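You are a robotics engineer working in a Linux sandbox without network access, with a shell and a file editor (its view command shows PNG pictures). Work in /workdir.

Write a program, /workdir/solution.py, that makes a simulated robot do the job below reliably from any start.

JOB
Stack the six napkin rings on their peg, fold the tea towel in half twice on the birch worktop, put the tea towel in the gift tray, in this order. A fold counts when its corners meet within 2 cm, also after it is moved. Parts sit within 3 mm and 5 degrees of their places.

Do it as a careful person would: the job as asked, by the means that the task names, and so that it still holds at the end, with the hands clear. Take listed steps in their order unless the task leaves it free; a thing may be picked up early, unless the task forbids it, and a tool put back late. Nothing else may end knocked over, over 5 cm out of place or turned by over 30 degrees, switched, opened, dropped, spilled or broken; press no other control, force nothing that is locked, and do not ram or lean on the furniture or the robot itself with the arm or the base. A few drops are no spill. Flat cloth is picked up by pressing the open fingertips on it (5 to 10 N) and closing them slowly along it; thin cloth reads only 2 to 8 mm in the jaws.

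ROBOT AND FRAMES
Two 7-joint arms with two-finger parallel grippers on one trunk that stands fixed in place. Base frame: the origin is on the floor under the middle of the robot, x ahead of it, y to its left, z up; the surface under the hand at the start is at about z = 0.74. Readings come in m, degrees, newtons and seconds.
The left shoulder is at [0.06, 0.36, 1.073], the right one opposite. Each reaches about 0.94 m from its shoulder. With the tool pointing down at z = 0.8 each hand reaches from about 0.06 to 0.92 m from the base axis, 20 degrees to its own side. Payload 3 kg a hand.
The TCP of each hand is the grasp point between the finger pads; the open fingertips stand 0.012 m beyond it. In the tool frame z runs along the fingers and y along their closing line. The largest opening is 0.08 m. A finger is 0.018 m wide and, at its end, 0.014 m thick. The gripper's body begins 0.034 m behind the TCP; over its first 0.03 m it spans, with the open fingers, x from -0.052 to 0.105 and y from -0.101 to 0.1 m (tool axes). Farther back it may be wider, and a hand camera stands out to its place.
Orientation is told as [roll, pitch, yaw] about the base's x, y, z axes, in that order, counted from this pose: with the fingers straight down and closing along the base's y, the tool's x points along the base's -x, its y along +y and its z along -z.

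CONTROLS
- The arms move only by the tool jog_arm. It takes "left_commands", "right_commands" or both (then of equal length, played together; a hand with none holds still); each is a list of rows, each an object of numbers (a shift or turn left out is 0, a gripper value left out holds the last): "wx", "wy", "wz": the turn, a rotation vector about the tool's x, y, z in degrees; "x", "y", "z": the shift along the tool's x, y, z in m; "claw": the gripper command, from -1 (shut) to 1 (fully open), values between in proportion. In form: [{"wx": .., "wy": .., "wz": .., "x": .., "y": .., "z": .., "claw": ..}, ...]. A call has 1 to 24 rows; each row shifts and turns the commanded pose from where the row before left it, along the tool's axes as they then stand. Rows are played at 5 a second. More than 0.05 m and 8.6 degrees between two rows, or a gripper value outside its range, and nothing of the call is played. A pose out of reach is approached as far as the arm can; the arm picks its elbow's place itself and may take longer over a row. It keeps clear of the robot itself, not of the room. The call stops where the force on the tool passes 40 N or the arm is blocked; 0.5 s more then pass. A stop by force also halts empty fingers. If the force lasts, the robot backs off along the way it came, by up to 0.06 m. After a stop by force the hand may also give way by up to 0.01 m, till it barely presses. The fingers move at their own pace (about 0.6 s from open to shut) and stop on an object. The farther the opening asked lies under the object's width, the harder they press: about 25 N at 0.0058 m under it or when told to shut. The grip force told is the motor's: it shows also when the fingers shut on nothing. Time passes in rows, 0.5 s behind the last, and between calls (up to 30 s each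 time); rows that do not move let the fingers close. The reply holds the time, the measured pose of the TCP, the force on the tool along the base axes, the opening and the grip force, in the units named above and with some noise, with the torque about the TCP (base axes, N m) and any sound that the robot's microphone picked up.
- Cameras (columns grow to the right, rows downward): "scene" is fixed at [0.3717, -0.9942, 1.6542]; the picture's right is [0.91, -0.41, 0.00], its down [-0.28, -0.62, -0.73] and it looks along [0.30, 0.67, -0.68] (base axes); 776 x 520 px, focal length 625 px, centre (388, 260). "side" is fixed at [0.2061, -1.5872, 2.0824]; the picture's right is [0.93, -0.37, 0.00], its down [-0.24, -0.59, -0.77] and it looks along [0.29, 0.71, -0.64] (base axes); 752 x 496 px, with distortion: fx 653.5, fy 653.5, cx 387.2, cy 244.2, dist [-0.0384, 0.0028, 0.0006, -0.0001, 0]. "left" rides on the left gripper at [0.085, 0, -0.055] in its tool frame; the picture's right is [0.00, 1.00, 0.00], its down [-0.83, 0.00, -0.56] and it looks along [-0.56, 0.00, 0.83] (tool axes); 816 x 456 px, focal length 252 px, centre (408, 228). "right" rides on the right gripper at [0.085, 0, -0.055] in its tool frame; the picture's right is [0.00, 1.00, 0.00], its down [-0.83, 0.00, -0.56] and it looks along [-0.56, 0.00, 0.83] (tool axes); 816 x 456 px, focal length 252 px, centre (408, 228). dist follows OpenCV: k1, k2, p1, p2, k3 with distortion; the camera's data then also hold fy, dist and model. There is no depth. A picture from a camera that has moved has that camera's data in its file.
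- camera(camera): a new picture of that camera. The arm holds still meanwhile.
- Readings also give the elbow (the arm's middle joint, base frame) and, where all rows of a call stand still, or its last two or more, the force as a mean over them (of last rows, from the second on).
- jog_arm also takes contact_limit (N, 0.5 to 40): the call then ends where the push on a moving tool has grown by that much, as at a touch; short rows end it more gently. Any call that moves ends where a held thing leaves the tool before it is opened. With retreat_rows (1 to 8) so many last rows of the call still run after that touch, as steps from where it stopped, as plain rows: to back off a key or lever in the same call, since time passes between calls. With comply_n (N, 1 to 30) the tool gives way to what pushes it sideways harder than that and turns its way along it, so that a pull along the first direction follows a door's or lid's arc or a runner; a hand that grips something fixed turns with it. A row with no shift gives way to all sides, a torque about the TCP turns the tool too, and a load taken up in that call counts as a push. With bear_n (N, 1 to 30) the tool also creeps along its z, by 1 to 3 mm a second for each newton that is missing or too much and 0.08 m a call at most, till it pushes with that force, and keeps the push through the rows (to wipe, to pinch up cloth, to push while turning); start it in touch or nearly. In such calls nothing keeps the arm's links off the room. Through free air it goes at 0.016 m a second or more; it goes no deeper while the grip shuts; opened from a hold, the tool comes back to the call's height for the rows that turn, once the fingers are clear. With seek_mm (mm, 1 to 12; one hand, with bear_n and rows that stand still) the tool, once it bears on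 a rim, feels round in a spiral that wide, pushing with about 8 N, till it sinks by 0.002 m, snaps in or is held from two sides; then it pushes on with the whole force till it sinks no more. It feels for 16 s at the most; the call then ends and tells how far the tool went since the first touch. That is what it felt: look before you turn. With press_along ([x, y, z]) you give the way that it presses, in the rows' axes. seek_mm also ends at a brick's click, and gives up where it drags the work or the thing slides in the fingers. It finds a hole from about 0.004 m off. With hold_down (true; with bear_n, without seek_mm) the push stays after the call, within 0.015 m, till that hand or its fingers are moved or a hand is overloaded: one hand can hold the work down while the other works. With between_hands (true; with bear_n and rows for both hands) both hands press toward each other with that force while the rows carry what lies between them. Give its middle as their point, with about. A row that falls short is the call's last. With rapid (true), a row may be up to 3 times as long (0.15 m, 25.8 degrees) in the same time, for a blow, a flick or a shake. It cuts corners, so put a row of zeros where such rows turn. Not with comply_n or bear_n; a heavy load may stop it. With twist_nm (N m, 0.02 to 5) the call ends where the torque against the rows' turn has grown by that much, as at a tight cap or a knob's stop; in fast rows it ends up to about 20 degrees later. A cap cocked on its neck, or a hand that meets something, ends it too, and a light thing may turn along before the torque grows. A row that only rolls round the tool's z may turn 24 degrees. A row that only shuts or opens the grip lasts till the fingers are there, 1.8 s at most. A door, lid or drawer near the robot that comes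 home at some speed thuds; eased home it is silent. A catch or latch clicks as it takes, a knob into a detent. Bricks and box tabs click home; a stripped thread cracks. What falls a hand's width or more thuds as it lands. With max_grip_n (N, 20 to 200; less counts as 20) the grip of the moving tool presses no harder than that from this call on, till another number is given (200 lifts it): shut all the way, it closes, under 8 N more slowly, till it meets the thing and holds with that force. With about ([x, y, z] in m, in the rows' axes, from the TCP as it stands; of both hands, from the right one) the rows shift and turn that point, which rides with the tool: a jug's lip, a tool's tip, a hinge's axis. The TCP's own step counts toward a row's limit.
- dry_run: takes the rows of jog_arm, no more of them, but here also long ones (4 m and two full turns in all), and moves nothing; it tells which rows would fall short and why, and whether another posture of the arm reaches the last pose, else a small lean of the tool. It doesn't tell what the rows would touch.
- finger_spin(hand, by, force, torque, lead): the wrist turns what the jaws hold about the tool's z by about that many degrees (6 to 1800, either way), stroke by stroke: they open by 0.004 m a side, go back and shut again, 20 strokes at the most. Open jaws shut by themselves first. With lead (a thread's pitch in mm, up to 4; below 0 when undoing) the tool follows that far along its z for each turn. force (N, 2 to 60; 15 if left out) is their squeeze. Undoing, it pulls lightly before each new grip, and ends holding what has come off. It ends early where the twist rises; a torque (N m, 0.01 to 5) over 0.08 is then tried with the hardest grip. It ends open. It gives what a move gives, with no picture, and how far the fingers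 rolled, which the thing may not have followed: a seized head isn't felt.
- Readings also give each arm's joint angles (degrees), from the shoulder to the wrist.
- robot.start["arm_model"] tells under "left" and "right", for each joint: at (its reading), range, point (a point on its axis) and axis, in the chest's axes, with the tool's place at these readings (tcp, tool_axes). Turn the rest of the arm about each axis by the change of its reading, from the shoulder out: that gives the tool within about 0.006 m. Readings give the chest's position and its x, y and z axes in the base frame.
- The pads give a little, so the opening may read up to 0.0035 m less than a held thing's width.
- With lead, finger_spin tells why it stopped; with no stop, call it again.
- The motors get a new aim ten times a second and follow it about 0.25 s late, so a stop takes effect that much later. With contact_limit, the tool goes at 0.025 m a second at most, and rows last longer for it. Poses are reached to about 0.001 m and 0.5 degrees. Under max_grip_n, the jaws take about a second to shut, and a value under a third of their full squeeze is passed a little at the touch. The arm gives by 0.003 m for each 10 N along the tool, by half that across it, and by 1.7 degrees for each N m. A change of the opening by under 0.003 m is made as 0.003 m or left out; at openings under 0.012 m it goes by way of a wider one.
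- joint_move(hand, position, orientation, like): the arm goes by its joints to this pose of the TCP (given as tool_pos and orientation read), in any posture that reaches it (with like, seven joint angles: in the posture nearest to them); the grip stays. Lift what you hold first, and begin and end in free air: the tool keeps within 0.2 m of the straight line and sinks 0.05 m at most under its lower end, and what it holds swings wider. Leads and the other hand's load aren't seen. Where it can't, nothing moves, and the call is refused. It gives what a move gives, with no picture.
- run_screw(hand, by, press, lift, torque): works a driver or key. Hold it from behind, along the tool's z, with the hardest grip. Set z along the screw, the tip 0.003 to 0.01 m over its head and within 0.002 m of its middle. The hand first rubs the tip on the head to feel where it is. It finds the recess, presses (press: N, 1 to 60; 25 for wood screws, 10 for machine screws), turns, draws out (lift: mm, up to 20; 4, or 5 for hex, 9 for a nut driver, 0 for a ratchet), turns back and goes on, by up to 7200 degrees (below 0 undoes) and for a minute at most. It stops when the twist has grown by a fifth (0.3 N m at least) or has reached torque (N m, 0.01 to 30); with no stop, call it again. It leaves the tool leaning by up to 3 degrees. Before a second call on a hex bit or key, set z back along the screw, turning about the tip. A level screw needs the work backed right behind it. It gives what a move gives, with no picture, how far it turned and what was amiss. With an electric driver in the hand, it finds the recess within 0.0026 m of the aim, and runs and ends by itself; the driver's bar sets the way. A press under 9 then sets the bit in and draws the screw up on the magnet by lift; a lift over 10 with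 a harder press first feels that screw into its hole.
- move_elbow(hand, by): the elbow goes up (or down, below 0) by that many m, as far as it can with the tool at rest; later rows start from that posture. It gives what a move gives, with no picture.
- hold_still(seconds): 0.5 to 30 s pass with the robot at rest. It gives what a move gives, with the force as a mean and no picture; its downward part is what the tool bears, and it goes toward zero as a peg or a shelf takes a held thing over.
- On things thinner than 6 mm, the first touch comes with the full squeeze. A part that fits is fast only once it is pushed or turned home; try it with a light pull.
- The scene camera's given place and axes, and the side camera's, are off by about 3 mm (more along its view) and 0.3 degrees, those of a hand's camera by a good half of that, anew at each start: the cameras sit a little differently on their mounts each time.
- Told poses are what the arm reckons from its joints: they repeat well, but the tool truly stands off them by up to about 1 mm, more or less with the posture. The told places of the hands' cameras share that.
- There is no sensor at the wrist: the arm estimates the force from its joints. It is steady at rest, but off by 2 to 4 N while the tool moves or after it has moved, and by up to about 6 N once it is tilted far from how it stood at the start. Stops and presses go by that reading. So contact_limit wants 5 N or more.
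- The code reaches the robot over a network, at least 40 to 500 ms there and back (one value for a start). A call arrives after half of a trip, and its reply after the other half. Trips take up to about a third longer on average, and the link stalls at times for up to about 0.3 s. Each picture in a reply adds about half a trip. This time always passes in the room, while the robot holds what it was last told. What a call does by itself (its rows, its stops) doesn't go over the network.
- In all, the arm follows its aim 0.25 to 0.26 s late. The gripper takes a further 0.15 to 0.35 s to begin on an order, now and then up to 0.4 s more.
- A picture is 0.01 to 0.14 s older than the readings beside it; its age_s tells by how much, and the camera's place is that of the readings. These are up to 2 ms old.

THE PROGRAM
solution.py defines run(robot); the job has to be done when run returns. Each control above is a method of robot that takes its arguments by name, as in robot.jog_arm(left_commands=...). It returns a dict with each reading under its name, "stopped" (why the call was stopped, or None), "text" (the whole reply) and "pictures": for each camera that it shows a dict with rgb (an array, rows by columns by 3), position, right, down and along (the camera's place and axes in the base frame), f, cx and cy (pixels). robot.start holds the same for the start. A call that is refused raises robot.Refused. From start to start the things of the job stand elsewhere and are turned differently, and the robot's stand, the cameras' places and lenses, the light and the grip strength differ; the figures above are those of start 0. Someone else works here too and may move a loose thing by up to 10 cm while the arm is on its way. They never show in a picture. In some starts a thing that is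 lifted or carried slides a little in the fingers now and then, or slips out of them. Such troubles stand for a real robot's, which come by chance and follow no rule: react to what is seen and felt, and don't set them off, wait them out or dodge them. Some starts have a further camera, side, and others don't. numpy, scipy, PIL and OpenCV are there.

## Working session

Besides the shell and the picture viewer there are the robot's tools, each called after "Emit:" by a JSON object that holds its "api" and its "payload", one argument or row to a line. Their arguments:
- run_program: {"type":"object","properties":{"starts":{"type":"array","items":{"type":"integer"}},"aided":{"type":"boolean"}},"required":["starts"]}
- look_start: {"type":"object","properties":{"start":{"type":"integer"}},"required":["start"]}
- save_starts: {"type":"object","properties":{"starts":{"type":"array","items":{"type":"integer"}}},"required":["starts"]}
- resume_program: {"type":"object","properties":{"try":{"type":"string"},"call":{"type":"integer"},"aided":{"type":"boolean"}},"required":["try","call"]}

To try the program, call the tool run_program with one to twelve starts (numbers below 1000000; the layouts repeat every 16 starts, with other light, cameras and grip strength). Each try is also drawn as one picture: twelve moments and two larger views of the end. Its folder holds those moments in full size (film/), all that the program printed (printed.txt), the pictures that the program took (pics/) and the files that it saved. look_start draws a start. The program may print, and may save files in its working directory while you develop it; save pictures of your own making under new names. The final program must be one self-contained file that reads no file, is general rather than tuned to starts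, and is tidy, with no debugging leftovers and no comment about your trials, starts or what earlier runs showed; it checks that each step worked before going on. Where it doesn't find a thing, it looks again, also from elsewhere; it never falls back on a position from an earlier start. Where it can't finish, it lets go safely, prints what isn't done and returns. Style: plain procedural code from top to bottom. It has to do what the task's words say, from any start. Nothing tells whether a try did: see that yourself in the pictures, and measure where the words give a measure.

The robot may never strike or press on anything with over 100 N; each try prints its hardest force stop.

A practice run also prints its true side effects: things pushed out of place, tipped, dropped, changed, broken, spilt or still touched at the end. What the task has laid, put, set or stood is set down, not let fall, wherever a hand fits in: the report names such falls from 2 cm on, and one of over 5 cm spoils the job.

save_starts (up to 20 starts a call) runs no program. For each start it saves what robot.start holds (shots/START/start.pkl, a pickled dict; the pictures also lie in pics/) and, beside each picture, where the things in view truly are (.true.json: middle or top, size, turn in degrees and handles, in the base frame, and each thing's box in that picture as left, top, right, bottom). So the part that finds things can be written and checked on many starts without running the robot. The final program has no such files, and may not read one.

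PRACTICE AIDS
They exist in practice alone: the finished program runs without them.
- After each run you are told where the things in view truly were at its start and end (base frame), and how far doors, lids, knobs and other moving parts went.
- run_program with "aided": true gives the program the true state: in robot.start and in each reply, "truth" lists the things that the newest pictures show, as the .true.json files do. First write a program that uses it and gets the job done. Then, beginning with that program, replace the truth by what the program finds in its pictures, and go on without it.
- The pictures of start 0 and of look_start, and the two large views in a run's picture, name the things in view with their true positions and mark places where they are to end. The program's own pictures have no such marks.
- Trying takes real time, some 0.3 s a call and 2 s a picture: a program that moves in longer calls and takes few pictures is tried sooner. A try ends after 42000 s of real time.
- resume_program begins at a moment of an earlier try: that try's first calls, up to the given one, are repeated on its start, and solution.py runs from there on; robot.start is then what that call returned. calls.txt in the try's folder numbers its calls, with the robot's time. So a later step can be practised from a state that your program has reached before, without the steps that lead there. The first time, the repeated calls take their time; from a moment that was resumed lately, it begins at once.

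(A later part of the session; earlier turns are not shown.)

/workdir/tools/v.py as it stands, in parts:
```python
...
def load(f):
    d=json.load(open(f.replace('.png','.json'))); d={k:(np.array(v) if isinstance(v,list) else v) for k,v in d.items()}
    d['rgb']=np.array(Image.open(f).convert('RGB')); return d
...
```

Emit:
{"api": "run_program", "payload": {
  "starts": [1500,1501,1502,1503,1504,1505,1506,1507,1508,1509,1510,1511],
  "aided": false
}}

```text
start 1500: the program ran to its end; ended at 490 s after 240 calls; force stops 0; side effects: none; picture: runs/061_start1500/film.png
truly, at the start (base frame, m): napkin ring middle [0.355, 0.416, 0.758], turned -118.0 degrees; napkin ring middle [0.354, 0.53, 0.756], turned -72.0 degrees; napkin ring middle [0.454, 0.413, 0.758], turned -130.0 degrees; napkin ring middle [0.43, 0.545, 0.755], turned -129.0 degrees; napkin ring middle [0.532, 0.413, 0.758], turned 10.0 degrees; napkin ring middle [0.563, 0.548, 0.755], turned 91.0 degrees; tea towel middle [0.687, 0.198, 0.741], its own corners [[0.912, 0.383, 0.741], [0.585, 0.464, 0.75], [0.469, 0.022, 0.741], [0.795, -0.063, 0.741]], 100% lying open; birch worktop top [0.698, 0.09, 0.74], turned -90.0 degrees; gift tray top [0.518, -0.337, 0.744], turned -98.0 degrees; ring board middle [0.503, 0.455, 0.744], turned -90.0 degrees; wooden peg middle [0.647, 0.46, 0.819], turned -117.0 degrees
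truly, at the end (base frame, m): napkin ring middle [0.647, 0.46, 0.846], turned -163.0 degrees; napkin ring middle [0.647, 0.459, 0.864], turned -21.0 degrees; napkin ring middle [0.646, 0.46, 0.81], turned 145.0 degrees; napkin ring middle [0.645, 0.46, 0.828], turned -47.0 degrees; napkin ring middle [0.647, 0.459, 0.792], turned -19.0 degrees; napkin ring middle [0.647, 0.459, 0.774], turned 2.0 degrees; tea towel middle [0.506, -0.324, 0.749], its own corners [[0.45, -0.205, 0.745], [0.449, -0.205, 0.751], [0.438, -0.206, 0.749], [0.437, -0.203, 0.747]], 26% lying open; birch worktop top [0.698, 0.09, 0.74], turned -90.0 degrees; gift tray top [0.518, -0.335, 0.744], turned -98.0 degrees; wooden peg middle [0.646, 0.46, 0.818], turned -117.0 degrees; gift tray middle [0.518, -0.335, 0.752], turned -98.0 degrees; ring board middle [0.503, 0.455, 0.744], turned -90.0 degrees
truly, parts that move: pink box inner wall turns from 90 (shut) to 0 (open) degrees: 0 at the start, 0 to 0 on the way, 0 at the end; pink box right front ear turns from 90 (shut) to 0 (open) degrees: -0 at the start, -0 to -0 on the way, -0 at the end; pink box wall top turns from 90 (shut) to 0 (open) degrees: -0 at the start, -0 to -0 on the way, -0 at the end
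Done: the rings are on the peg and the folded towel lies in the tray.

start 1501: the program ran to its end; ended at 434 s after 242 calls; force stops 0; side effects: none; picture: runs/061_start1501/film.png
truly, at the start (base frame, m): napkin ring middle [0.426, 0.313, 0.758], turned 90.0 degrees; napkin ring middle [0.426, 0.397, 0.758], turned 160.0 degrees; napkin ring middle [0.516, 0.284, 0.759], turned -46.0 degrees; napkin ring middle [0.499, 0.43, 0.758], turned 19.0 degrees; napkin ring middle [0.611, 0.266, 0.756], turned -160.0 degrees; napkin ring middle [0.582, 0.397, 0.758], turned 80.0 degrees; tea towel middle [0.646, 0.073, 0.741], its own corners [[0.867, 0.263, 0.741], [0.539, 0.338, 0.75], [0.433, -0.11, 0.741], [0.761, -0.186, 0.741]], 100% lying open; birch worktop top [0.748, -0.01, 0.74], turned -90.0 degrees; gift tray top [0.535, -0.429, 0.744], turned -84.0 degrees; wooden peg middle [0.67, 0.355, 0.818], turned -90.0 degrees; ring board middle [0.553, 0.355, 0.744], turned -90.0 degrees
truly, at the end (base frame, m): napkin ring middle [0.67, 0.355, 0.846], turned 20.0 degrees; napkin ring middle [0.668, 0.355, 0.864], turned 105.0 degrees; napkin ring middle [0.67, 0.356, 0.828], turned -104.0 degrees; napkin ring middle [0.67, 0.355, 0.792], turned -27.0 degrees; napkin ring middle [0.67, 0.355, 0.81], turned 152.0 degrees; napkin ring middle [0.669, 0.354, 0.774], turned 89.0 degrees; tea towel middle [0.529, -0.421, 0.75], its own corners [[0.452, -0.317, 0.745], [0.454, -0.317, 0.752], [0.444, -0.318, 0.75], [0.441, -0.319, 0.747]], 25% lying open; birch worktop top [0.748, -0.01, 0.74], turned -90.0 degrees; gift tray top [0.535, -0.429, 0.744], turned -84.0 degrees; wooden peg middle [0.669, 0.355, 0.818], turned -90.0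 degrees; ring board middle [0.553, 0.355, 0.744], turned -90.0 degrees; gift tray middle [0.535, -0.429, 0.752], turned -84.0 degrees
truly, parts that move: pink box inner wall turns from 90 (shut) to 0 (open) degrees: 0 at the start, 0 to 0 on the way, 0 at the end; pink box right front ear turns from 90 (shut) to 0 (open) degrees: -0 at the start, -0 to -0 on the way, -0 at the end; pink box wall top turns from 90 (shut) to 0 (open) degrees: -0 at the start, -0 to -0 on the way, -0 at the end
Done: the rings are on the peg and the folded towel lies in the tray.

start 1502: the program ran to its end; ended at 363 s after 221 calls; force stops 0; side effects: none; picture: runs/061_start1502/film.png
truly, at the start (base frame, m): napkin ring middle [0.381, 0.271, 0.755], turned 112.0 degrees; napkin ring middle [0.426, 0.347, 0.758], turned 160.0 degrees; napkin ring middle [0.469, 0.216, 0.755], turned 92.0 degrees; napkin ring middle [0.504, 0.347, 0.758], turned -60.0 degrees; napkin ring middle [0.581, 0.263, 0.759], turned 9.0 degrees; napkin ring middle [0.582, 0.347, 0.758], turned 80.0 degrees; tea towel middle [0.667, 0.009, 0.741], its own corners [[0.864, 0.223, 0.741], [0.53, 0.259, 0.75], [0.476, -0.197, 0.741], [0.81, -0.235, 0.741]], 100% lying open; birch worktop top [0.748, -0.06, 0.74], turned -90.0 degrees; gift tray top [0.567, -0.487, 0.744], turned -85.0 degrees; wooden peg middle [0.67, 0.305, 0.818], turned -90.0 degrees; ring board middle [0.553, 0.305, 0.744], turned -90.0 degrees
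truly, at the end (base frame, m): napkin ring middle [0.669, 0.305, 0.864], turned 113.0 degrees; napkin ring middle [0.669, 0.305, 0.846], turned 100.0 degrees; napkin ring middle [0.669, 0.306, 0.828], turned 173.0 degrees; napkin ring middle [0.669, 0.304, 0.81], turned -91.0 degrees; napkin ring middle [0.669, 0.305, 0.774], turned -26.0 degrees; napkin ring middle [0.669, 0.306, 0.792], turned 83.0 degrees; tea towel middle [0.559, -0.497, 0.75], its own corners [[0.461, -0.405, 0.745], [0.465, -0.41, 0.75], [0.453, -0.418, 0.748], [0.451, -0.416, 0.747]], 25% lying open; birch worktop top [0.748, -0.06, 0.74], turned -90.0 degrees; gift tray top [0.567, -0.487, 0.744], turned -85.0 degrees; wooden peg middle [0.67, 0.305, 0.818], turned -90.0 degrees; ring board middle [0.553, 0.305, 0.744], turned -90.0 degrees; gift tray middle [0.567, -0.487, 0.752], turned -85.0 degrees
truly, parts that move: pink box inner wall turns from 90 (shut) to 0 (open) degrees: 0 at the start, 0 to 0 on the way, 0 at the end; pink box right front ear turns from 90 (shut) to 0 (open) degrees: -0 at the start, -0 to -0 on the way, -0 at the end; pink box wall top turns from 90 (shut) to 0 (open) degrees: -0 at the start, -0 to -0 on the way, -0 at the end
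Done: the rings are on the peg and the folded towel lies in the tray.

start 1503: the program ran to its end; ended at 396 s after 242 calls; force stops 0; side effects: none; picture: runs/061_start1503/film.png
truly, at the start (base frame, m): napkin ring middle [0.326, 0.229, 0.754], turned 1.0 degrees; napkin ring middle [0.408, 0.23, 0.758], turned -162.0 degrees; napkin ring middle [0.493, 0.27, 0.759], turned 40.0 degrees; napkin ring middle [0.428, 0.371, 0.758], turned 22.0 degrees; napkin ring middle [0.595, 0.214, 0.756], turned -114.0 degrees; napkin ring middle [0.524, 0.398, 0.755], turned 9.0 degrees; tea towel middle [0.635, 0.043, 0.742], its own corners [[0.834, 0.256, 0.741], [0.501, 0.295, 0.75], [0.442, -0.16, 0.741], [0.776, -0.202, 0.741]], 100% lying open; birch worktop top [0.698, -0.06, 0.74], turned -90.0 degrees; gift tray top [0.481, -0.413, 0.744], turned -92.0 degrees; wooden peg middle [0.615, 0.294, 0.819], turned -90.0 degrees; ring board middle [0.503, 0.305, 0.744], turned -90.0 degrees; gift tray middle [0.481, -0.413, 0.752], turned -92.0 degrees
truly, at the end (base frame, m): napkin ring middle [0.614, 0.295, 0.864], turned 1.0 degrees; napkin ring middle [0.614, 0.296, 0.846], turned -161.0 degrees; napkin ring middle [0.615, 0.296, 0.774], turned 6.0 degrees; napkin ring middle [0.616, 0.296, 0.828], turned -49.0 degrees; napkin ring middle [0.615, 0.296, 0.792], turned -155.0 degrees; napkin ring middle [0.616, 0.294, 0.81], turned -66.0 degrees; tea towel middle [0.475, -0.401, 0.749], its own corners [[0.409, -0.288, 0.745], [0.403, -0.288, 0.751], [0.398, -0.29, 0.75], [0.399, -0.288, 0.748]], 26% lying open; birch worktop top [0.698, -0.06, 0.74], turned -90.0 degrees; gift tray top [0.481, -0.411, 0.744], turned -92.0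 degrees; wooden peg middle [0.615, 0.295, 0.818], turned -90.0 degrees; gift tray middle [0.481, -0.411, 0.752], turned -92.0 degrees; ring board middle [0.503, 0.305, 0.744], turned -90.0 degrees
Done: the rings are on the peg and the folded towel lies in the tray.

start 1504: the program ran to its end; ended at 425 s after 240 calls; force stops 0; side effects: none; picture: runs/061_start1504/film.png
truly, at the start (base frame, m): napkin ring middle [0.39, 0.337, 0.757], turned 148.0 degrees; napkin ring middle [0.395, 0.437, 0.754], turned 158.0 degrees; napkin ring middle [0.504, 0.313, 0.758], turned -130.0 degrees; napkin ring middle [0.493, 0.432, 0.758], turned 113.0 degrees; napkin ring middle [0.608, 0.268, 0.757], turned 7.0 degrees; napkin ring middle [0.564, 0.432, 0.758], turned -92.0 degrees; tea towel middle [0.677, 0.07, 0.741], its own corners [[0.897, 0.261, 0.741], [0.569, 0.333, 0.75], [0.465, -0.113, 0.741], [0.792, -0.187, 0.741]], 100% lying open; birch worktop top [0.748, -0.01, 0.74], turned -90.0 degrees; gift tray top [0.568, -0.409, 0.744], turned -91.0 degrees; ring board middle [0.553, 0.355, 0.744], turned -90.0 degrees; wooden peg middle [0.67, 0.355, 0.818], turned -90.0 degrees; gift tray middle [0.568, -0.409, 0.752], turned -91.0 degrees
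truly, at the end (base frame, m): napkin ring middle [0.67, 0.356, 0.846], turned 150.0 degrees; napkin ring middle [0.669, 0.356, 0.864], turned -144.0 degrees; napkin ring middle [0.67, 0.355, 0.792], turned -131.0 degrees; napkin ring middle [0.671, 0.356, 0.828], turned 59.0 degrees; napkin ring middle [0.669, 0.356, 0.81], turned -18.0 degrees; napkin ring middle [0.67, 0.355, 0.774], turned -95.0 degrees; tea towel middle [0.549, -0.396, 0.749], its own corners [[0.474, -0.286, 0.745], [0.474, -0.288, 0.751], [0.464, -0.291, 0.749], [0.463, -0.286, 0.747]], 26% lying open; birch worktop top [0.748, -0.01, 0.74], turned -90.0 degrees; gift tray top [0.568, -0.408, 0.744], turned -91.0 degrees; wooden peg middle [0.67, 0.356, 0.818], turned -90.0 degrees; ring board middle [0.553, 0.354, 0.744], turned -90.0 degrees; gift tray middle [0.568, -0.408, 0.752], turned -91.0 degrees
truly, parts that move: pink box inner wall turns from 90 (shut) to 0 (open) degrees: 0 at the start, 0 to 0 on the way, 0 at the end; pink box right front ear turns from 90 (shut) to 0 (open) degrees: -0 at the start, -0 to -0 on the way, -0 at the end; pink box wall top turns from 90 (shut) to 0 (open) degrees: -0 at the start, -0 to -0 on the way, -0 at the end
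Done: the rings are on the peg and the folded towel lies in the tray.

start 1505: the program ran to its end; ended at 478 s after 244 calls; force stops 0; side effects: none; picture: runs/061_start1505/film.png
truly, at the start (base frame, m): napkin ring middle [0.289, 0.271, 0.757], turned -130.0 degrees; napkin ring middle [0.307, 0.39, 0.755], turned 133.0 degrees; napkin ring middle [0.438, 0.257, 0.758], turned 174.0 degrees; napkin ring middle [0.404, 0.347, 0.758], turned -60.0 degrees; napkin ring middle [0.511, 0.219, 0.756], turned -48.0 degrees; napkin ring middle [0.57, 0.392, 0.756], turned 92.0 degrees; tea towel middle [0.688, 0.034, 0.742], its own corners [[0.859, 0.268, 0.741], [0.526, 0.261, 0.768], [0.522, -0.19, 0.741], [0.851, -0.191, 0.757]], 100% lying open; birch worktop top [0.648, -0.06, 0.74], turned -90.0 degrees; gift tray top [0.48, -0.49, 0.744], turned -101.0 degrees; wooden peg middle [0.57, 0.305, 0.818], turned -90.0 degrees; ring board middle [0.453, 0.305, 0.744], turned -90.0 degrees; card leaflet middle [0.942, -0.06, 0.873], turned -90.0 degrees
truly, at the end (base frame, m): napkin ring middle [0.569, 0.305, 0.864], turned -123.0 degrees; napkin ring middle [0.57, 0.304, 0.846], turned -167.0 degrees; napkin ring middle [0.569, 0.304, 0.81], turned -86.0 degrees; napkin ring middle [0.569, 0.304, 0.828], turned -119.0 degrees; napkin ring middle [0.569, 0.305, 0.792], turned 40.0 degrees; napkin ring middle [0.57, 0.306, 0.774], turned -168.0 degrees; tea towel middle [0.479, -0.48, 0.748], its own corners [[0.432, -0.357, 0.745], [0.431, -0.357, 0.751], [0.424, -0.358, 0.749], [0.423, -0.355, 0.748]], 26% lying open; birch worktop top [0.648, -0.06, 0.74], turned -90.0 degrees; gift tray top [0.48, -0.489, 0.744], turned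 -101.0 degrees; wooden peg middle [0.57, 0.305, 0.818], turned -90.0 degrees; ring board middle [0.453, 0.305, 0.744], turned -90.0 degrees; gift tray middle [0.48, -0.489, 0.752], turned -101.0 degrees
truly, parts that move: pink box inner wall turns from 90 (shut) to 0 (open) degrees: 0 at the start, 0 to 0 on the way, 0 at the end; pink box wall top turns from 90 (shut) to 0 (open) degrees: -0 at the start, -0 to -0 on the way, -0 at the end; pink box front wall turns from 90 (shut) to 0 (open) degrees: -0 at the start, -0 to -0 on the way, -0 at the end
Done: the rings are on the peg and the folded towel lies in the tray.

start 1506: the program ran to its end; ended at 516 s after 261 calls; force stops 0; side effects: none; picture: runs/061_start1506/film.png
truly, at the start (base frame, m): napkin ring middle [0.29, 0.265, 0.757], turned 12.0 degrees; napkin ring middle [0.484, 0.213, 0.756], turned -96.0 degrees; napkin ring middle [0.41, 0.219, 0.757], turned 134.0 degrees; napkin ring middle [0.358, 0.365, 0.758], turned -51.0 degrees; napkin ring middle [0.546, 0.211, 0.755], turned 87.0 degrees; napkin ring middle [0.484, 0.363, 0.758], turned -107.0 degrees; tea towel middle [0.603, 0.044, 0.742], its own corners [[0.751, 0.294, 0.741], [0.417, 0.26, 0.75], [0.458, -0.196, 0.741], [0.793, -0.165, 0.741]], 100% lying open; birch worktop top [0.648, -0.06, 0.74], turned -90.0 degrees; gift tray top [0.512, -0.494, 0.744], turned -91.0 degrees; wooden peg middle [0.57, 0.303, 0.819], turned -90.0 degrees; ring board middle [0.453, 0.305, 0.744], turned -90.0 degrees; gift tray middle [0.512, -0.494, 0.752], turned -91.0 degrees
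truly, at the end (base frame, m): napkin ring middle [0.569, 0.302, 0.864], turned 10.0 degrees; napkin ring middle [0.569, 0.303, 0.828], turned -84.0 degrees; napkin ring middle [0.569, 0.303, 0.792], turned -151.0 degrees; napkin ring middle [0.571, 0.303, 0.846], turned -62.0 degrees; napkin ring middle [0.57, 0.304, 0.81], turned 81.0 degrees; napkin ring middle [0.569, 0.303, 0.774], turned -146.0 degrees; tea towel middle [0.505, -0.481, 0.749], its own corners [[0.435, -0.37, 0.745], [0.433, -0.371, 0.75], [0.423, -0.373, 0.748], [0.421, -0.37, 0.746]], 26% lying open; birch worktop top [0.648, -0.06, 0.74], turned -90.0 degrees; gift tray top [0.511, -0.492, 0.744], turned -91.0 degrees; wooden peg middle [0.57, 0.303, 0.818], turned -91.0 degrees; ring board middle [0.453, 0.305, 0.744], turned -90.0 degrees; gift tray middle [0.511, -0.492, 0.752], turned -91.0 degrees
truly, parts that move: pink box inner wall turns from 90 (shut) to 0 (open) degrees: 0 at the start, 0 to 0 on the way, 0 at the end; pink box wall top turns from 90 (shut) to 0 (open) degrees: -0 at the start, -0 to -0 on the way, -0 at the end; pink box right front ear turns from 90 (shut) to 0 (open) degrees: -0 at the start, -0 to -0 on the way, -0 at the end
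Done: the rings are on the peg and the folded towel lies in the tray.

start 1507: the program ran to its end; ended at 412 s after 240 calls; force stops 0; side effects: none; picture: runs/061_start1507/film.png
truly, at the start (base frame, m): napkin ring middle [0.427, 0.313, 0.758], turned 89.0 degrees; napkin ring middle [0.413, 0.426, 0.758], turned -155.0 degrees; napkin ring middle [0.504, 0.313, 0.758], turned -130.0 degrees; napkin ring middle [0.504, 0.397, 0.758], turned -60.0 degrees; napkin ring middle [0.576, 0.33, 0.759], turned 26.0 degrees; napkin ring middle [0.621, 0.439, 0.757], turned -83.0 degrees; tea towel middle [0.707, 0.111, 0.742], its own corners [[0.919, 0.31, 0.741], [0.589, 0.371, 0.75], [0.501, -0.08, 0.741], [0.832, -0.143, 0.741]], 100% lying open; birch worktop top [0.748, -0.01, 0.74], turned -90.0 degrees; gift tray top [0.612, -0.445, 0.744], turned -95.0 degrees; wooden peg middle [0.636, 0.34, 0.82], turned -84.0 degrees; ring board middle [0.553, 0.355, 0.744], turned -90.0 degrees
truly, at the end (base frame, m): napkin ring middle [0.635, 0.34, 0.846], turned 11.0 degrees; napkin ring middle [0.635, 0.341, 0.864], turned 144.0 degrees; napkin ring middle [0.636, 0.339, 0.81], turned -138.0 degrees; napkin ring middle [0.636, 0.339, 0.828], turned -80.0 degrees; napkin ring middle [0.636, 0.339, 0.774], turned -8.0 degrees; napkin ring middle [0.636, 0.339, 0.792], turned 19.0 degrees; tea towel middle [0.594, -0.425, 0.75], its own corners [[0.531, -0.31, 0.745], [0.537, -0.317, 0.75], [0.518, -0.313, 0.749], [0.519, -0.309, 0.747]], 26% lying open; birch worktop top [0.748, -0.01, 0.74], turned -90.0 degrees; gift tray top [0.612, -0.439, 0.744], turned -95.0 degrees; wooden peg middle [0.635, 0.34, 0.818], turned -84.0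 degrees; ring board middle [0.553, 0.355, 0.744], turned -90.0 degrees; gift tray middle [0.612, -0.439, 0.752], turned -95.0 degrees
truly, parts that move: pink box inner wall turns from 90 (shut) to 0 (open) degrees: 0 at the start, 0 to 0 on the way, 0 at the end
Done: the rings are on the peg and the folded towel lies in the tray.

start 1508: the program ran to its end; ended at 420 s after 237 calls; force stops 0; side effects: none; picture: runs/061_start1508/film.png
truly, at the start (base frame, m): napkin ring middle [0.356, 0.382, 0.758], turned 85.0 degrees; napkin ring middle [0.375, 0.461, 0.758], turned -79.0 degrees; napkin ring middle [0.453, 0.389, 0.758], turned 52.0 degrees; napkin ring middle [0.452, 0.468, 0.758], turned 40.0 degrees; napkin ring middle [0.519, 0.308, 0.755], turned -48.0 degrees; napkin ring middle [0.389, 0.31, 0.754], turned -151.0 degrees; tea towel middle [0.645, 0.144, 0.742], its own corners [[0.82, 0.376, 0.741], [0.484, 0.38, 0.75], [0.475, -0.079, 0.741], [0.811, -0.085, 0.741]], 100% lying open; birch worktop top [0.698, 0.04, 0.74], turned -90.0 degrees; gift tray top [0.581, -0.399, 0.744], turned -83.0 degrees; wooden peg middle [0.619, 0.398, 0.819], turned -94.0 degrees; ring board middle [0.503, 0.405, 0.744], turned -90.0 degrees
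truly, at the end (base frame, m): napkin ring middle [0.618, 0.398, 0.846], turned 5.0 degrees; napkin ring middle [0.619, 0.397, 0.828], turned 14.0 degrees; napkin ring middle [0.619, 0.399, 0.774], turned -7.0 degrees; napkin ring middle [0.619, 0.397, 0.792], turned -11.0 degrees; napkin ring middle [0.619, 0.398, 0.81], turned -50.0 degrees; napkin ring middle [0.619, 0.399, 0.864], turned -132.0 degrees; tea towel middle [0.567, -0.408, 0.751], its own corners [[0.462, -0.33, 0.745], [0.466, -0.327, 0.75], [0.456, -0.336, 0.748], [0.454, -0.338, 0.747]], 25% lying open; birch worktop top [0.698, 0.04, 0.74], turned -90.0 degrees; gift tray top [0.581, -0.399, 0.744], turned -83.0 degrees; wooden peg middle [0.619, 0.398, 0.818], turned -94.0 degrees; ring board middle [0.503, 0.405, 0.744], turned -90.0 degrees; gift tray middle [0.581, -0.399, 0.752], turned -83.0 degrees
truly, parts that move: pink box inner wall turns from 90 (shut) to 0 (open) degrees: 0 at the start, 0 to 0 on the way, 0 at the end; pink box wall top turns from 90 (shut) to 0 (open) degrees: -0 at the start, -0 to -0 on the way, -0 at the end; pink box right front ear turns from 90 (shut) to 0 (open) degrees: -0 at the start, -0 to -0 on the way, -0 at the end
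Done: the rings are on the peg and the folded towel lies in the tray.

start 1509: the program ran to its end; ended at 218 s after 141 calls; force stops 0; side effects: none; picture: runs/061_start1509/film.png
truly, at the start (base frame, m): napkin ring middle [0.326, 0.313, 0.758], turned 90.0 degrees; napkin ring middle [0.313, 0.424, 0.758], turned 114.0 degrees; napkin ring middle [0.404, 0.313, 0.758], turned -130.0 degrees; napkin ring middle [0.56, 0.266, 0.757], turned 59.0 degrees; napkin ring middle [0.474, 0.351, 0.758], turned -86.0 degrees; napkin ring middle [0.511, 0.448, 0.754], turned 43.0 degrees; tea towel middle [0.587, 0.049, 0.741], its own corners [[0.771, 0.275, 0.741], [0.434, 0.289, 0.754], [0.41, -0.168, 0.741], [0.746, -0.185, 0.741]], 100% lying open; birch worktop top [0.648, -0.01, 0.74], turned -90.0 degrees; gift tray top [0.46, -0.387, 0.744], turned -90.0 degrees; wooden peg middle [0.57, 0.355, 0.818], turned -90.0 degrees; ring board middle [0.453, 0.355, 0.744], turned -90.0 degrees
truly, at the end (base frame, m): napkin ring middle [0.57, 0.355, 0.828], turned 70.0 degrees; napkin ring middle [0.57, 0.355, 0.846], turned 125.0 degrees; napkin ring middle [0.569, 0.355, 0.81], turned -131.0 degrees; napkin ring middle [0.569, 0.356, 0.792], turned -11.0 degrees; napkin ring middle [0.569, 0.355, 0.774], turned -108.0 degrees; napkin ring middle [0.727, 0.028, 0.763], turned -60.0 degrees; tea towel middle [0.586, -0.001, 0.741], its own corners [[0.77, 0.224, 0.741], [0.434, 0.243, 0.741], [0.407, -0.217, 0.741], [0.743, -0.236, 0.741]], 100% lying open; birch worktop top [0.648, -0.01, 0.74], turned -90.0 degrees; gift tray top [0.46, -0.387, 0.744], turned -90.0 degrees; wooden peg middle [0.57, 0.355, 0.818], turned -90.0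 degrees; ring board middle [0.453, 0.355, 0.744], turned -90.0 degrees; gift tray middle [0.46, -0.387, 0.752], turned -90.0 degrees
Not done: stacking the rings, folding the towel, putting the towel in the tray, because 1 of the rings were not found.

start 1510: the program ran to its end; ended at 467 s after 256 calls; force stops 0; side effects: none; picture: runs/061_start1510/film.png
truly, at the start (base frame, m): napkin ring middle [0.326, 0.388, 0.758], turned 89.0 degrees; napkin ring middle [0.305, 0.479, 0.758], turned -91.0 degrees; napkin ring middle [0.404, 0.413, 0.758], turned -130.0 degrees; napkin ring middle [0.374, 0.515, 0.758], turned 131.0 degrees; napkin ring middle [0.517, 0.366, 0.756], turned 34.0 degrees; napkin ring middle [0.457, 0.527, 0.758], turned -139.0 degrees; tea towel middle [0.563, 0.186, 0.742], its own corners [[0.786, 0.374, 0.741], [0.46, 0.452, 0.75], [0.348, 0.006, 0.741], [0.675, -0.074, 0.741]], 100% lying open; birch worktop top [0.648, 0.09, 0.74], turned -90.0 degrees; gift tray top [0.474, -0.325, 0.744], turned -83.0 degrees; wooden peg middle [0.57, 0.455, 0.818], turned -90.0 degrees; ring board middle [0.453, 0.455, 0.744], turned -90.0 degrees
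truly, at the end (base frame, m): napkin ring middle [0.57, 0.455, 0.846], turned 70.0 degrees; napkin ring middle [0.571, 0.455, 0.864], turned -77.0 degrees; napkin ring middle [0.569, 0.454, 0.792], turned 159.0 degrees; napkin ring middle [0.57, 0.456, 0.828], turned 132.0 degrees; napkin ring middle [0.57, 0.455, 0.81], turned -6.0 degrees; napkin ring middle [0.569, 0.455, 0.774], turned -139.0 degrees; tea towel middle [0.448, -0.315, 0.75], its own corners [[0.359, -0.218, 0.745], [0.357, -0.22, 0.75], [0.348, -0.224, 0.748], [0.343, -0.221, 0.747]], 26% lying open; birch worktop top [0.648, 0.09, 0.74], turned -90.0 degrees; gift tray top [0.474, -0.325, 0.744], turned -83.0 degrees; wooden peg middle [0.57, 0.455, 0.818], turned -91.0 degrees; gift tray middle [0.474, -0.325, 0.752], turned -83.0 degrees; ring board middle [0.453, 0.455, 0.744], turned -90.0 degrees
truly, parts that move: pink box inner wall turns from 90 (shut) to 0 (open) degrees: 0 at the start, 0 to 0 on the way, 0 at the end; pink box right front ear turns from 90 (shut) to 0 (open) degrees: -0 at the start, -0 to -0 on the way, -0 at the end; pink box wall top turns from 90 (shut) to 0 (open) degrees: -0 at the start, -0 to -0 on the way, -0 at the end
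Done: the rings are on the peg and the folded towel lies in the tray.

start 1511: the program ran to its end; ended at 478 s after 284 calls; force stops 0; side effects: none; picture: runs/061_start1511/film.png
truly, at the start (base frame, m): napkin ring middle [0.359, 0.253, 0.758], turned -152.0 degrees; napkin ring middle [0.354, 0.367, 0.758], turned 29.0 degrees; napkin ring middle [0.454, 0.263, 0.758], turned -130.0 degrees; napkin ring middle [0.454, 0.347, 0.758], turned -61.0 degrees; napkin ring middle [0.579, 0.218, 0.757], turned -15.0 degrees; napkin ring middle [0.598, 0.392, 0.756], turned -46.0 degrees; tea towel middle [0.646, 0.064, 0.742], its own corners [[0.816, 0.3, 0.741], [0.48, 0.297, 0.75], [0.481, -0.163, 0.741], [0.817, -0.161, 0.741]], 100% lying open; birch worktop top [0.698, -0.06, 0.74], turned -90.0 degrees; gift tray top [0.504, -0.473, 0.744], turned -101.0 degrees; wooden peg middle [0.614, 0.282, 0.82], turned -97.0 degrees; ring board middle [0.503, 0.305, 0.744], turned -90.0 degrees
truly, at the end (base frame, m): napkin ring middle [0.614, 0.283, 0.846], turned -151.0 degrees; napkin ring middle [0.614, 0.283, 0.864], turned 102.0 degrees; napkin ring middle [0.615, 0.283, 0.792], turned -64.0 degrees; napkin ring middle [0.614, 0.283, 0.81], turned -108.0 degrees; napkin ring middle [0.615, 0.281, 0.828], turned -17.0 degrees; napkin ring middle [0.614, 0.282, 0.774], turned 54.0 degrees; tea towel middle [0.494, -0.463, 0.749], its own corners [[0.449, -0.34, 0.745], [0.444, -0.339, 0.748], [0.435, -0.341, 0.748], [0.438, -0.34, 0.746]], 26% lying open; birch worktop top [0.698, -0.06, 0.74], turned -90.0 degrees; gift tray top [0.504, -0.473, 0.744], turned -101.0 degrees; wooden peg middle [0.615, 0.282, 0.818],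 turned -96.0 degrees; ring board middle [0.503, 0.305, 0.744], turned -90.0 degrees; gift tray middle [0.504, -0.473, 0.752], turned -101.0 degrees
truly, parts that move: pink box inner wall turns from 90 (shut) to 0 (open) degrees: 0 at the start, 0 to 0 on the way, 0 at the end; pink box wall top turns from 90 (shut) to 0 (open) degrees: -0 at the start, -0 to -0 on the way, -0 at the end; pink box front wall turns from 90 (shut) to 0 (open) degrees: -0 at the start, -0 to -0 on the way, -0 at the end
Done: the rings are on the peg and the folded towel lies in the tray.
```

```bash
cd /workdir; cat > /tmp/m.py <<'E'
import numpy as np
D={1500:[[0.45,-0.205,0.745],[0.449,-0.205,0.751],[0.438,-0.206,0.749],[0.437,-0.203,0.747]],
1501:[[0.452,-0.317,0.745],[0.454,-0.317,0.752],[0.444,-0.318,0.75],[0.441,-0.319,0.747]],
1502:[[0.461,-0.405,0.745],[0.465,-0.41,0.75],[0.453,-0.418,0.748],[0.451,-0.416,0.747]],
1503:[[0.409,-0.288,0.745],[0.403,-0.288,0.751],[0.398,-0.29,0.75],[0.399,-0.288,0.748]],
1504:[[0.474,-0.286,0.745],[0.474,-0.288,0.751],[0.464,-0.291,0.749],[0.463,-0.286,0.747]],
1505:[[0.432,-0.357,0.745],[0.431,-0.357,0.751],[0.424,-0.358,0.749],[0.423,-0.355,0.748]],
1506:[[0.435,-0.37,0.745],[0.433,-0.371,0.75],[0.423,-0.373,0.748],[0.421,-0.37,0.746]],
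1507:[[0.531,-0.31,0.745],[0.537,-0.317,0.75],[0.518,-0.313,0.749],[0.519,-0.309,0.747]],
1508:[[0.462,-0.33,0.745],[0.466,-0.327,0.75],[0.456,-0.336,0.748],[0.454,-0.338,0.747]],
1510:[[0.359,-0.218,0.745],[0.357,-0.22,0.75],[0.348,-0.224,0.748],[0.343,-0.221,0.747]],
1511:[[0.449,-0.34,0.745],[0.444,-0.339,0.748],[0.435,-0.341,0.748],[0.438,-0.34,0.746]]}
for k,C in D.items():
    C=np.array(C); print(k, round(1000*max(np.linalg.norm(a-b) for a in C for b in C),1))
E
python3 /tmp/m.py; ls runs/061_start1509/pics | grep png | tr '\n' ' '; tail -42 runs/061_start1509/calls.txt | tr '\n' ';'
```

```text
1500 13.3
1501 14.1
1502 15.6
1503 12.2
1504 11.9
1505 9.7
1506 14.0
1507 19.9
1508 16.6
1510 16.4
1511 14.4
000_left.png 000_right.png 000_scene.png 000_side.png 003_left.png 004_right.png 007_left.png 008_right.png 011_right.png 013_left.png 014_right.png 017_right.png 027_left.png 028_right.png 031_left.png 034_left.png 037_left.png 044_left.png 046_left.png 049_left.png 053_left.png 056_left.png 063_left.png 066_left.png 069_left.png 071_left.png 074_left.png 077_left.png 080_left.png 087_left.png 089_left.png 092_left.png 096_left.png 099_left.png 106_left.png 108_left.png 110_left.png 115_left.png 117_left.png 124_left.png 127_left.png 129_left.png 133_left.png 136_left.png 138_left.png 145_left.png 147_left.png 149_left.png 154_left.png 158_left.png 160_left.png 163_left.png 165_left.png 100 152.1 s jog_arm;101 154.2 s jog_arm;102 156.2 s jog_arm;103 156.3 s camera;104 157.8 s jog_arm;105 157.8 s camera;106 161.0 s jog_arm;107 161.1 s camera;108 162.4 s jog_arm;109 163.7 s jog_arm;110 164.7 s jog_arm;111 164.8 s camera;112 170.7 s jog_arm;113 170.8 s camera;114 174.8 s jog_arm;115 174.9 s camera;116 177.3 s jog_arm;117 178.7 s jog_arm;118 180.3 s jog_arm;119 182.3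 s jog_arm;120 184.4 s jog_arm;121 184.5 s camera;122 186.0 s jog_arm;123 186.1 s camera;124 189.2 s jog_arm;125 189.3 s camera;126 190.6 s jog_arm;127 191.9 s jog_arm;128 192.9 s jog_arm;129 192.9 s camera;130 194.0 s jog_arm;131 195.3 s joint_move;132 197.9 s jog_arm;133 197.9 s camera;134 200.3 s jog_arm;135 200.3 s camera;136 204.3 s jog_arm;137 204.4 s camera;138 209.9 s jog_arm;139 209.9 s camera;140 217.6 s jog_arm;141 218.3 s jog_arm;
```

View /workdir/runs/061_start1509/film.png

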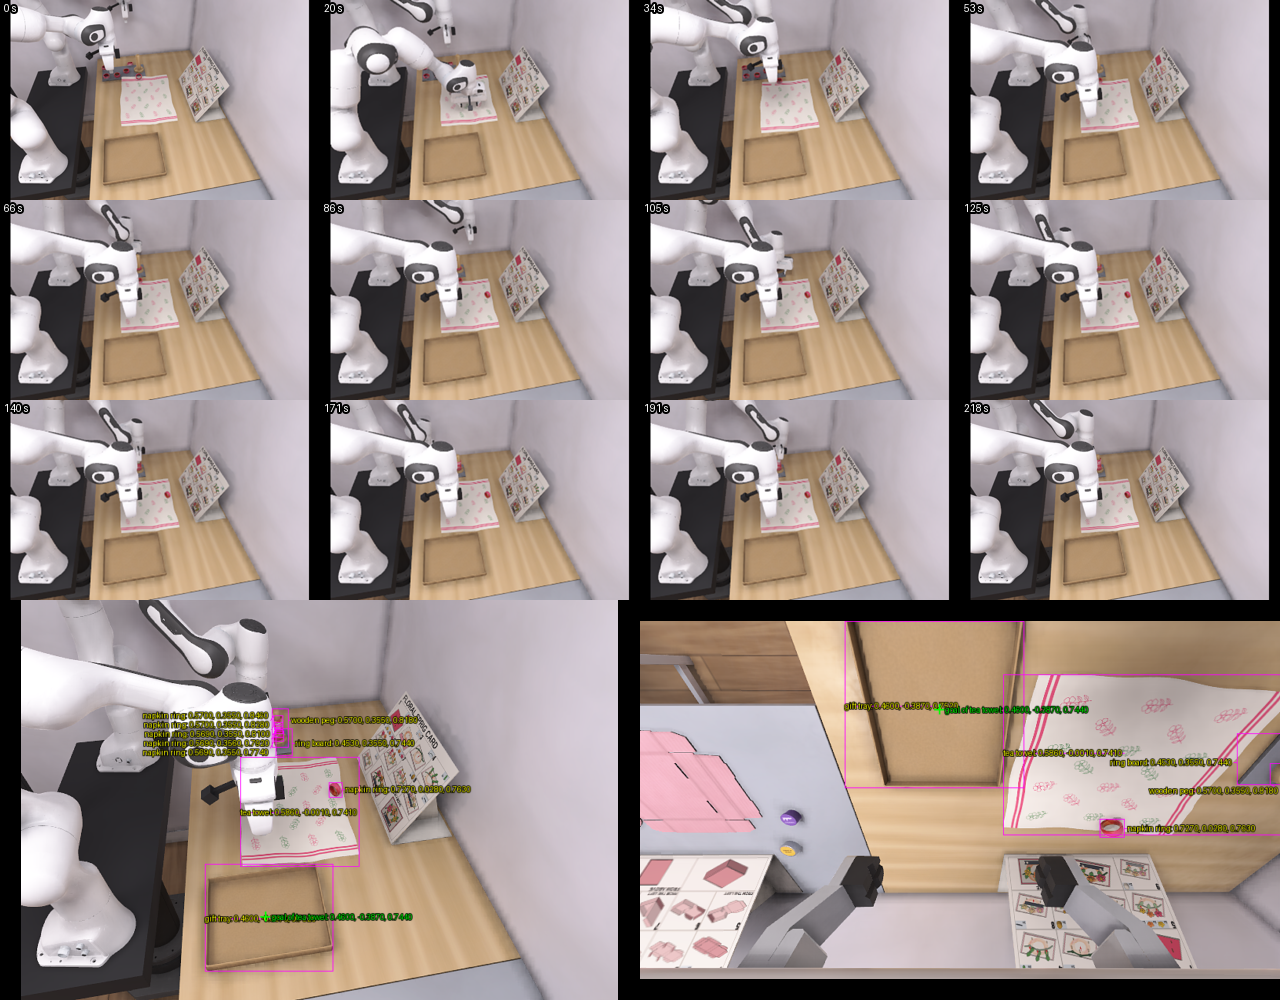

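```bash
cd /workdir; python3 - <<'E'
from PIL import Image, ImageDraw
import json
d='runs/061_start1509/pics/'
names=['053','056','063','066','069','071','158','160','163','165']
W,H=544,304
im=Image.new('RGB',(W*3,H*4))
for i,n in enumerate(names):
    p=Image.open(d+n+'_left.png').resize((W,H)); ImageDraw.Draw(p).text((4,4),n,fill=(255,255,0)); im.paste(p,(W*(i%3),H*(i//3)))
    print(n,json.load(open(d+n+'_left.json'))['position'])
im.save('view/a.png')
E
sed -n 44,66p runs/061_start1509/calls.txt | tr '\n' ';'; cat tools/data.py | head -40; cat tools/inl.py; sed -n 1,40p exp/r0.py
```

```text
053 [0.4406, 0.3554, 1.007]
056 [0.4858, 0.3857, 0.894]
063 [0.4999, 0.354, 1.007]
066 [0.4404, 0.3556, 1.0078]
069 [0.3025, 0.38, 1.0645]
071 [0.4458, 0.2992, 1.0543]
158 [0.3035, 0.3804, 1.0646]
160 [0.4436, 0.3008, 1.0545]
163 [0.5756, 0.3588, 1.0543]
165 [0.4018, 0.1395, 1.0647]
44 62.6 s camera;45 66.2 s jog_arm;46 66.2 s camera;47 68.0 s jog_arm;48 69.4 s jog_arm;49 71.0 s jog_arm;50 73.0 s jog_arm;51 75.4 s jog_arm;52 75.4 s camera;53 76.4 s jog_arm;54 77.8 s jog_arm;55 77.9 s camera;56 79.4 s jog_arm;57 79.5 s camera;58 81.1 s jog_arm;59 81.2 s camera;60 85.8 s jog_arm;61 85.8 s camera;62 93.5 s jog_arm;63 93.6 s camera;64 104.6 s jog_arm;65 104.7 s camera;66 106.5 s jog_arm;import sys,pickle,glob,json; sys.path.insert(0,'tools'); sys.path.insert(0,'.')
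import numpy as np, cv2, v as V
from PIL import Image
import importlib.util,types
S=types.ModuleType('S'); exec(''.join(open(f).read() for f in sorted(glob.glob('/workdir/src/[a-z]_*.py'))),S.__dict__)
np.set_printoptions(suppress=True,precision=4,linewidth=200)
def views(run):
    """list of (call number, hand, view, truth, reading)"""
    L=pickle.load(open(f'runs/{run}/log.pkl','rb')); files=[f for f in sorted(glob.glob(f'runs/{run}/pics/*.png'),key=lambda f:int(f.split('/')[-1].split('_')[0])) if not f.split('/')[-1].startswith('000')]
    cams=[l for l in L if l[1]=='camera']; files=files[len(files)-len(cams):]
    out=[]; last=None; mount={'left':[],'right':[]}; k=0
    for n,name,kw,r in L:
        if 'left_tool_pos' in r: last=r
        if name=='camera':
            f=files[k]; k+=1; h=kw['camera']
            if h not in mount: continue
            p=V.load(f); p['file']=f
            class R:
                def camera(self,camera): return {'pictures':{camera:p}}
            out.append((n,h,S.look({'robot':R(),'now':last,'mount':mount},h),r.get('truth'),last))
    return out
def sheet(ims,cols,out):
    h=max(i.shape[0] for i in ims); w=max(i.shape[1] for i in ims); M=np.zeros((h*((len(ims)+cols-1)//cols),w*cols,3),np.uint8)
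    for i,im in enumerate(ims): M[i//cols*h:i//cols*h+im.shape[0],i%cols*w:i%cols*w+im.shape[1]]=im
    Image.fromarray(M).save(out)
def draw(view,c,a,circ,size=380,span=.07,txt=''):
    o,d=S.outline(view,c,a,circ); px=S.project(view,c+o); m=px.mean(0); k=size/(span*view['f']/((c-view['position'])@view['along']))
    M=np.array([[k,0,size/2-k*m[0]],[0,k,size/2-k*m[1]]])
    im=cv2.warpAffine(view['rgb'],M,(size,size),flags=cv2.INTER_CUBIC)
    for u in px: cv2.circle(im,tuple(int(round(x)) for x in M@[*u,1]),1,(0,255,0),-1)
    cv2.putText(im,txt,(4,14),0,.45,(0,0,255),1)
    return im
import sys,re
def inl(f): return re.sub(r"exec\(open\('([^']+)'\)\.read\(\)\)",lambda m:inl(m.group(1)),open(f).read())
s=inl(sys.argv[1]); open('/tmp/x_inl.py','w').write(s)
def new_cell(robot, wall=.58, near=.3):
    return {'robot': robot, 'now': robot.start, 'mount': {'left': [], 'right': []}, 'wall': wall, 'near edge': near,
            'board': rectangle_corners(np.array([.5, .45]), 0, BOARD_SIZE), 'tray': None, 'peg': (np.array([.6, .35, BOARD_TOP]), UP), 'stacked': 6, 'rings': []}
def resumed(f, **k):
    global _run
    def g(robot):
        try: f(new_cell(robot, **k))
        except GiveUp as e: say('GiveUp:', e)
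    _run = g
```

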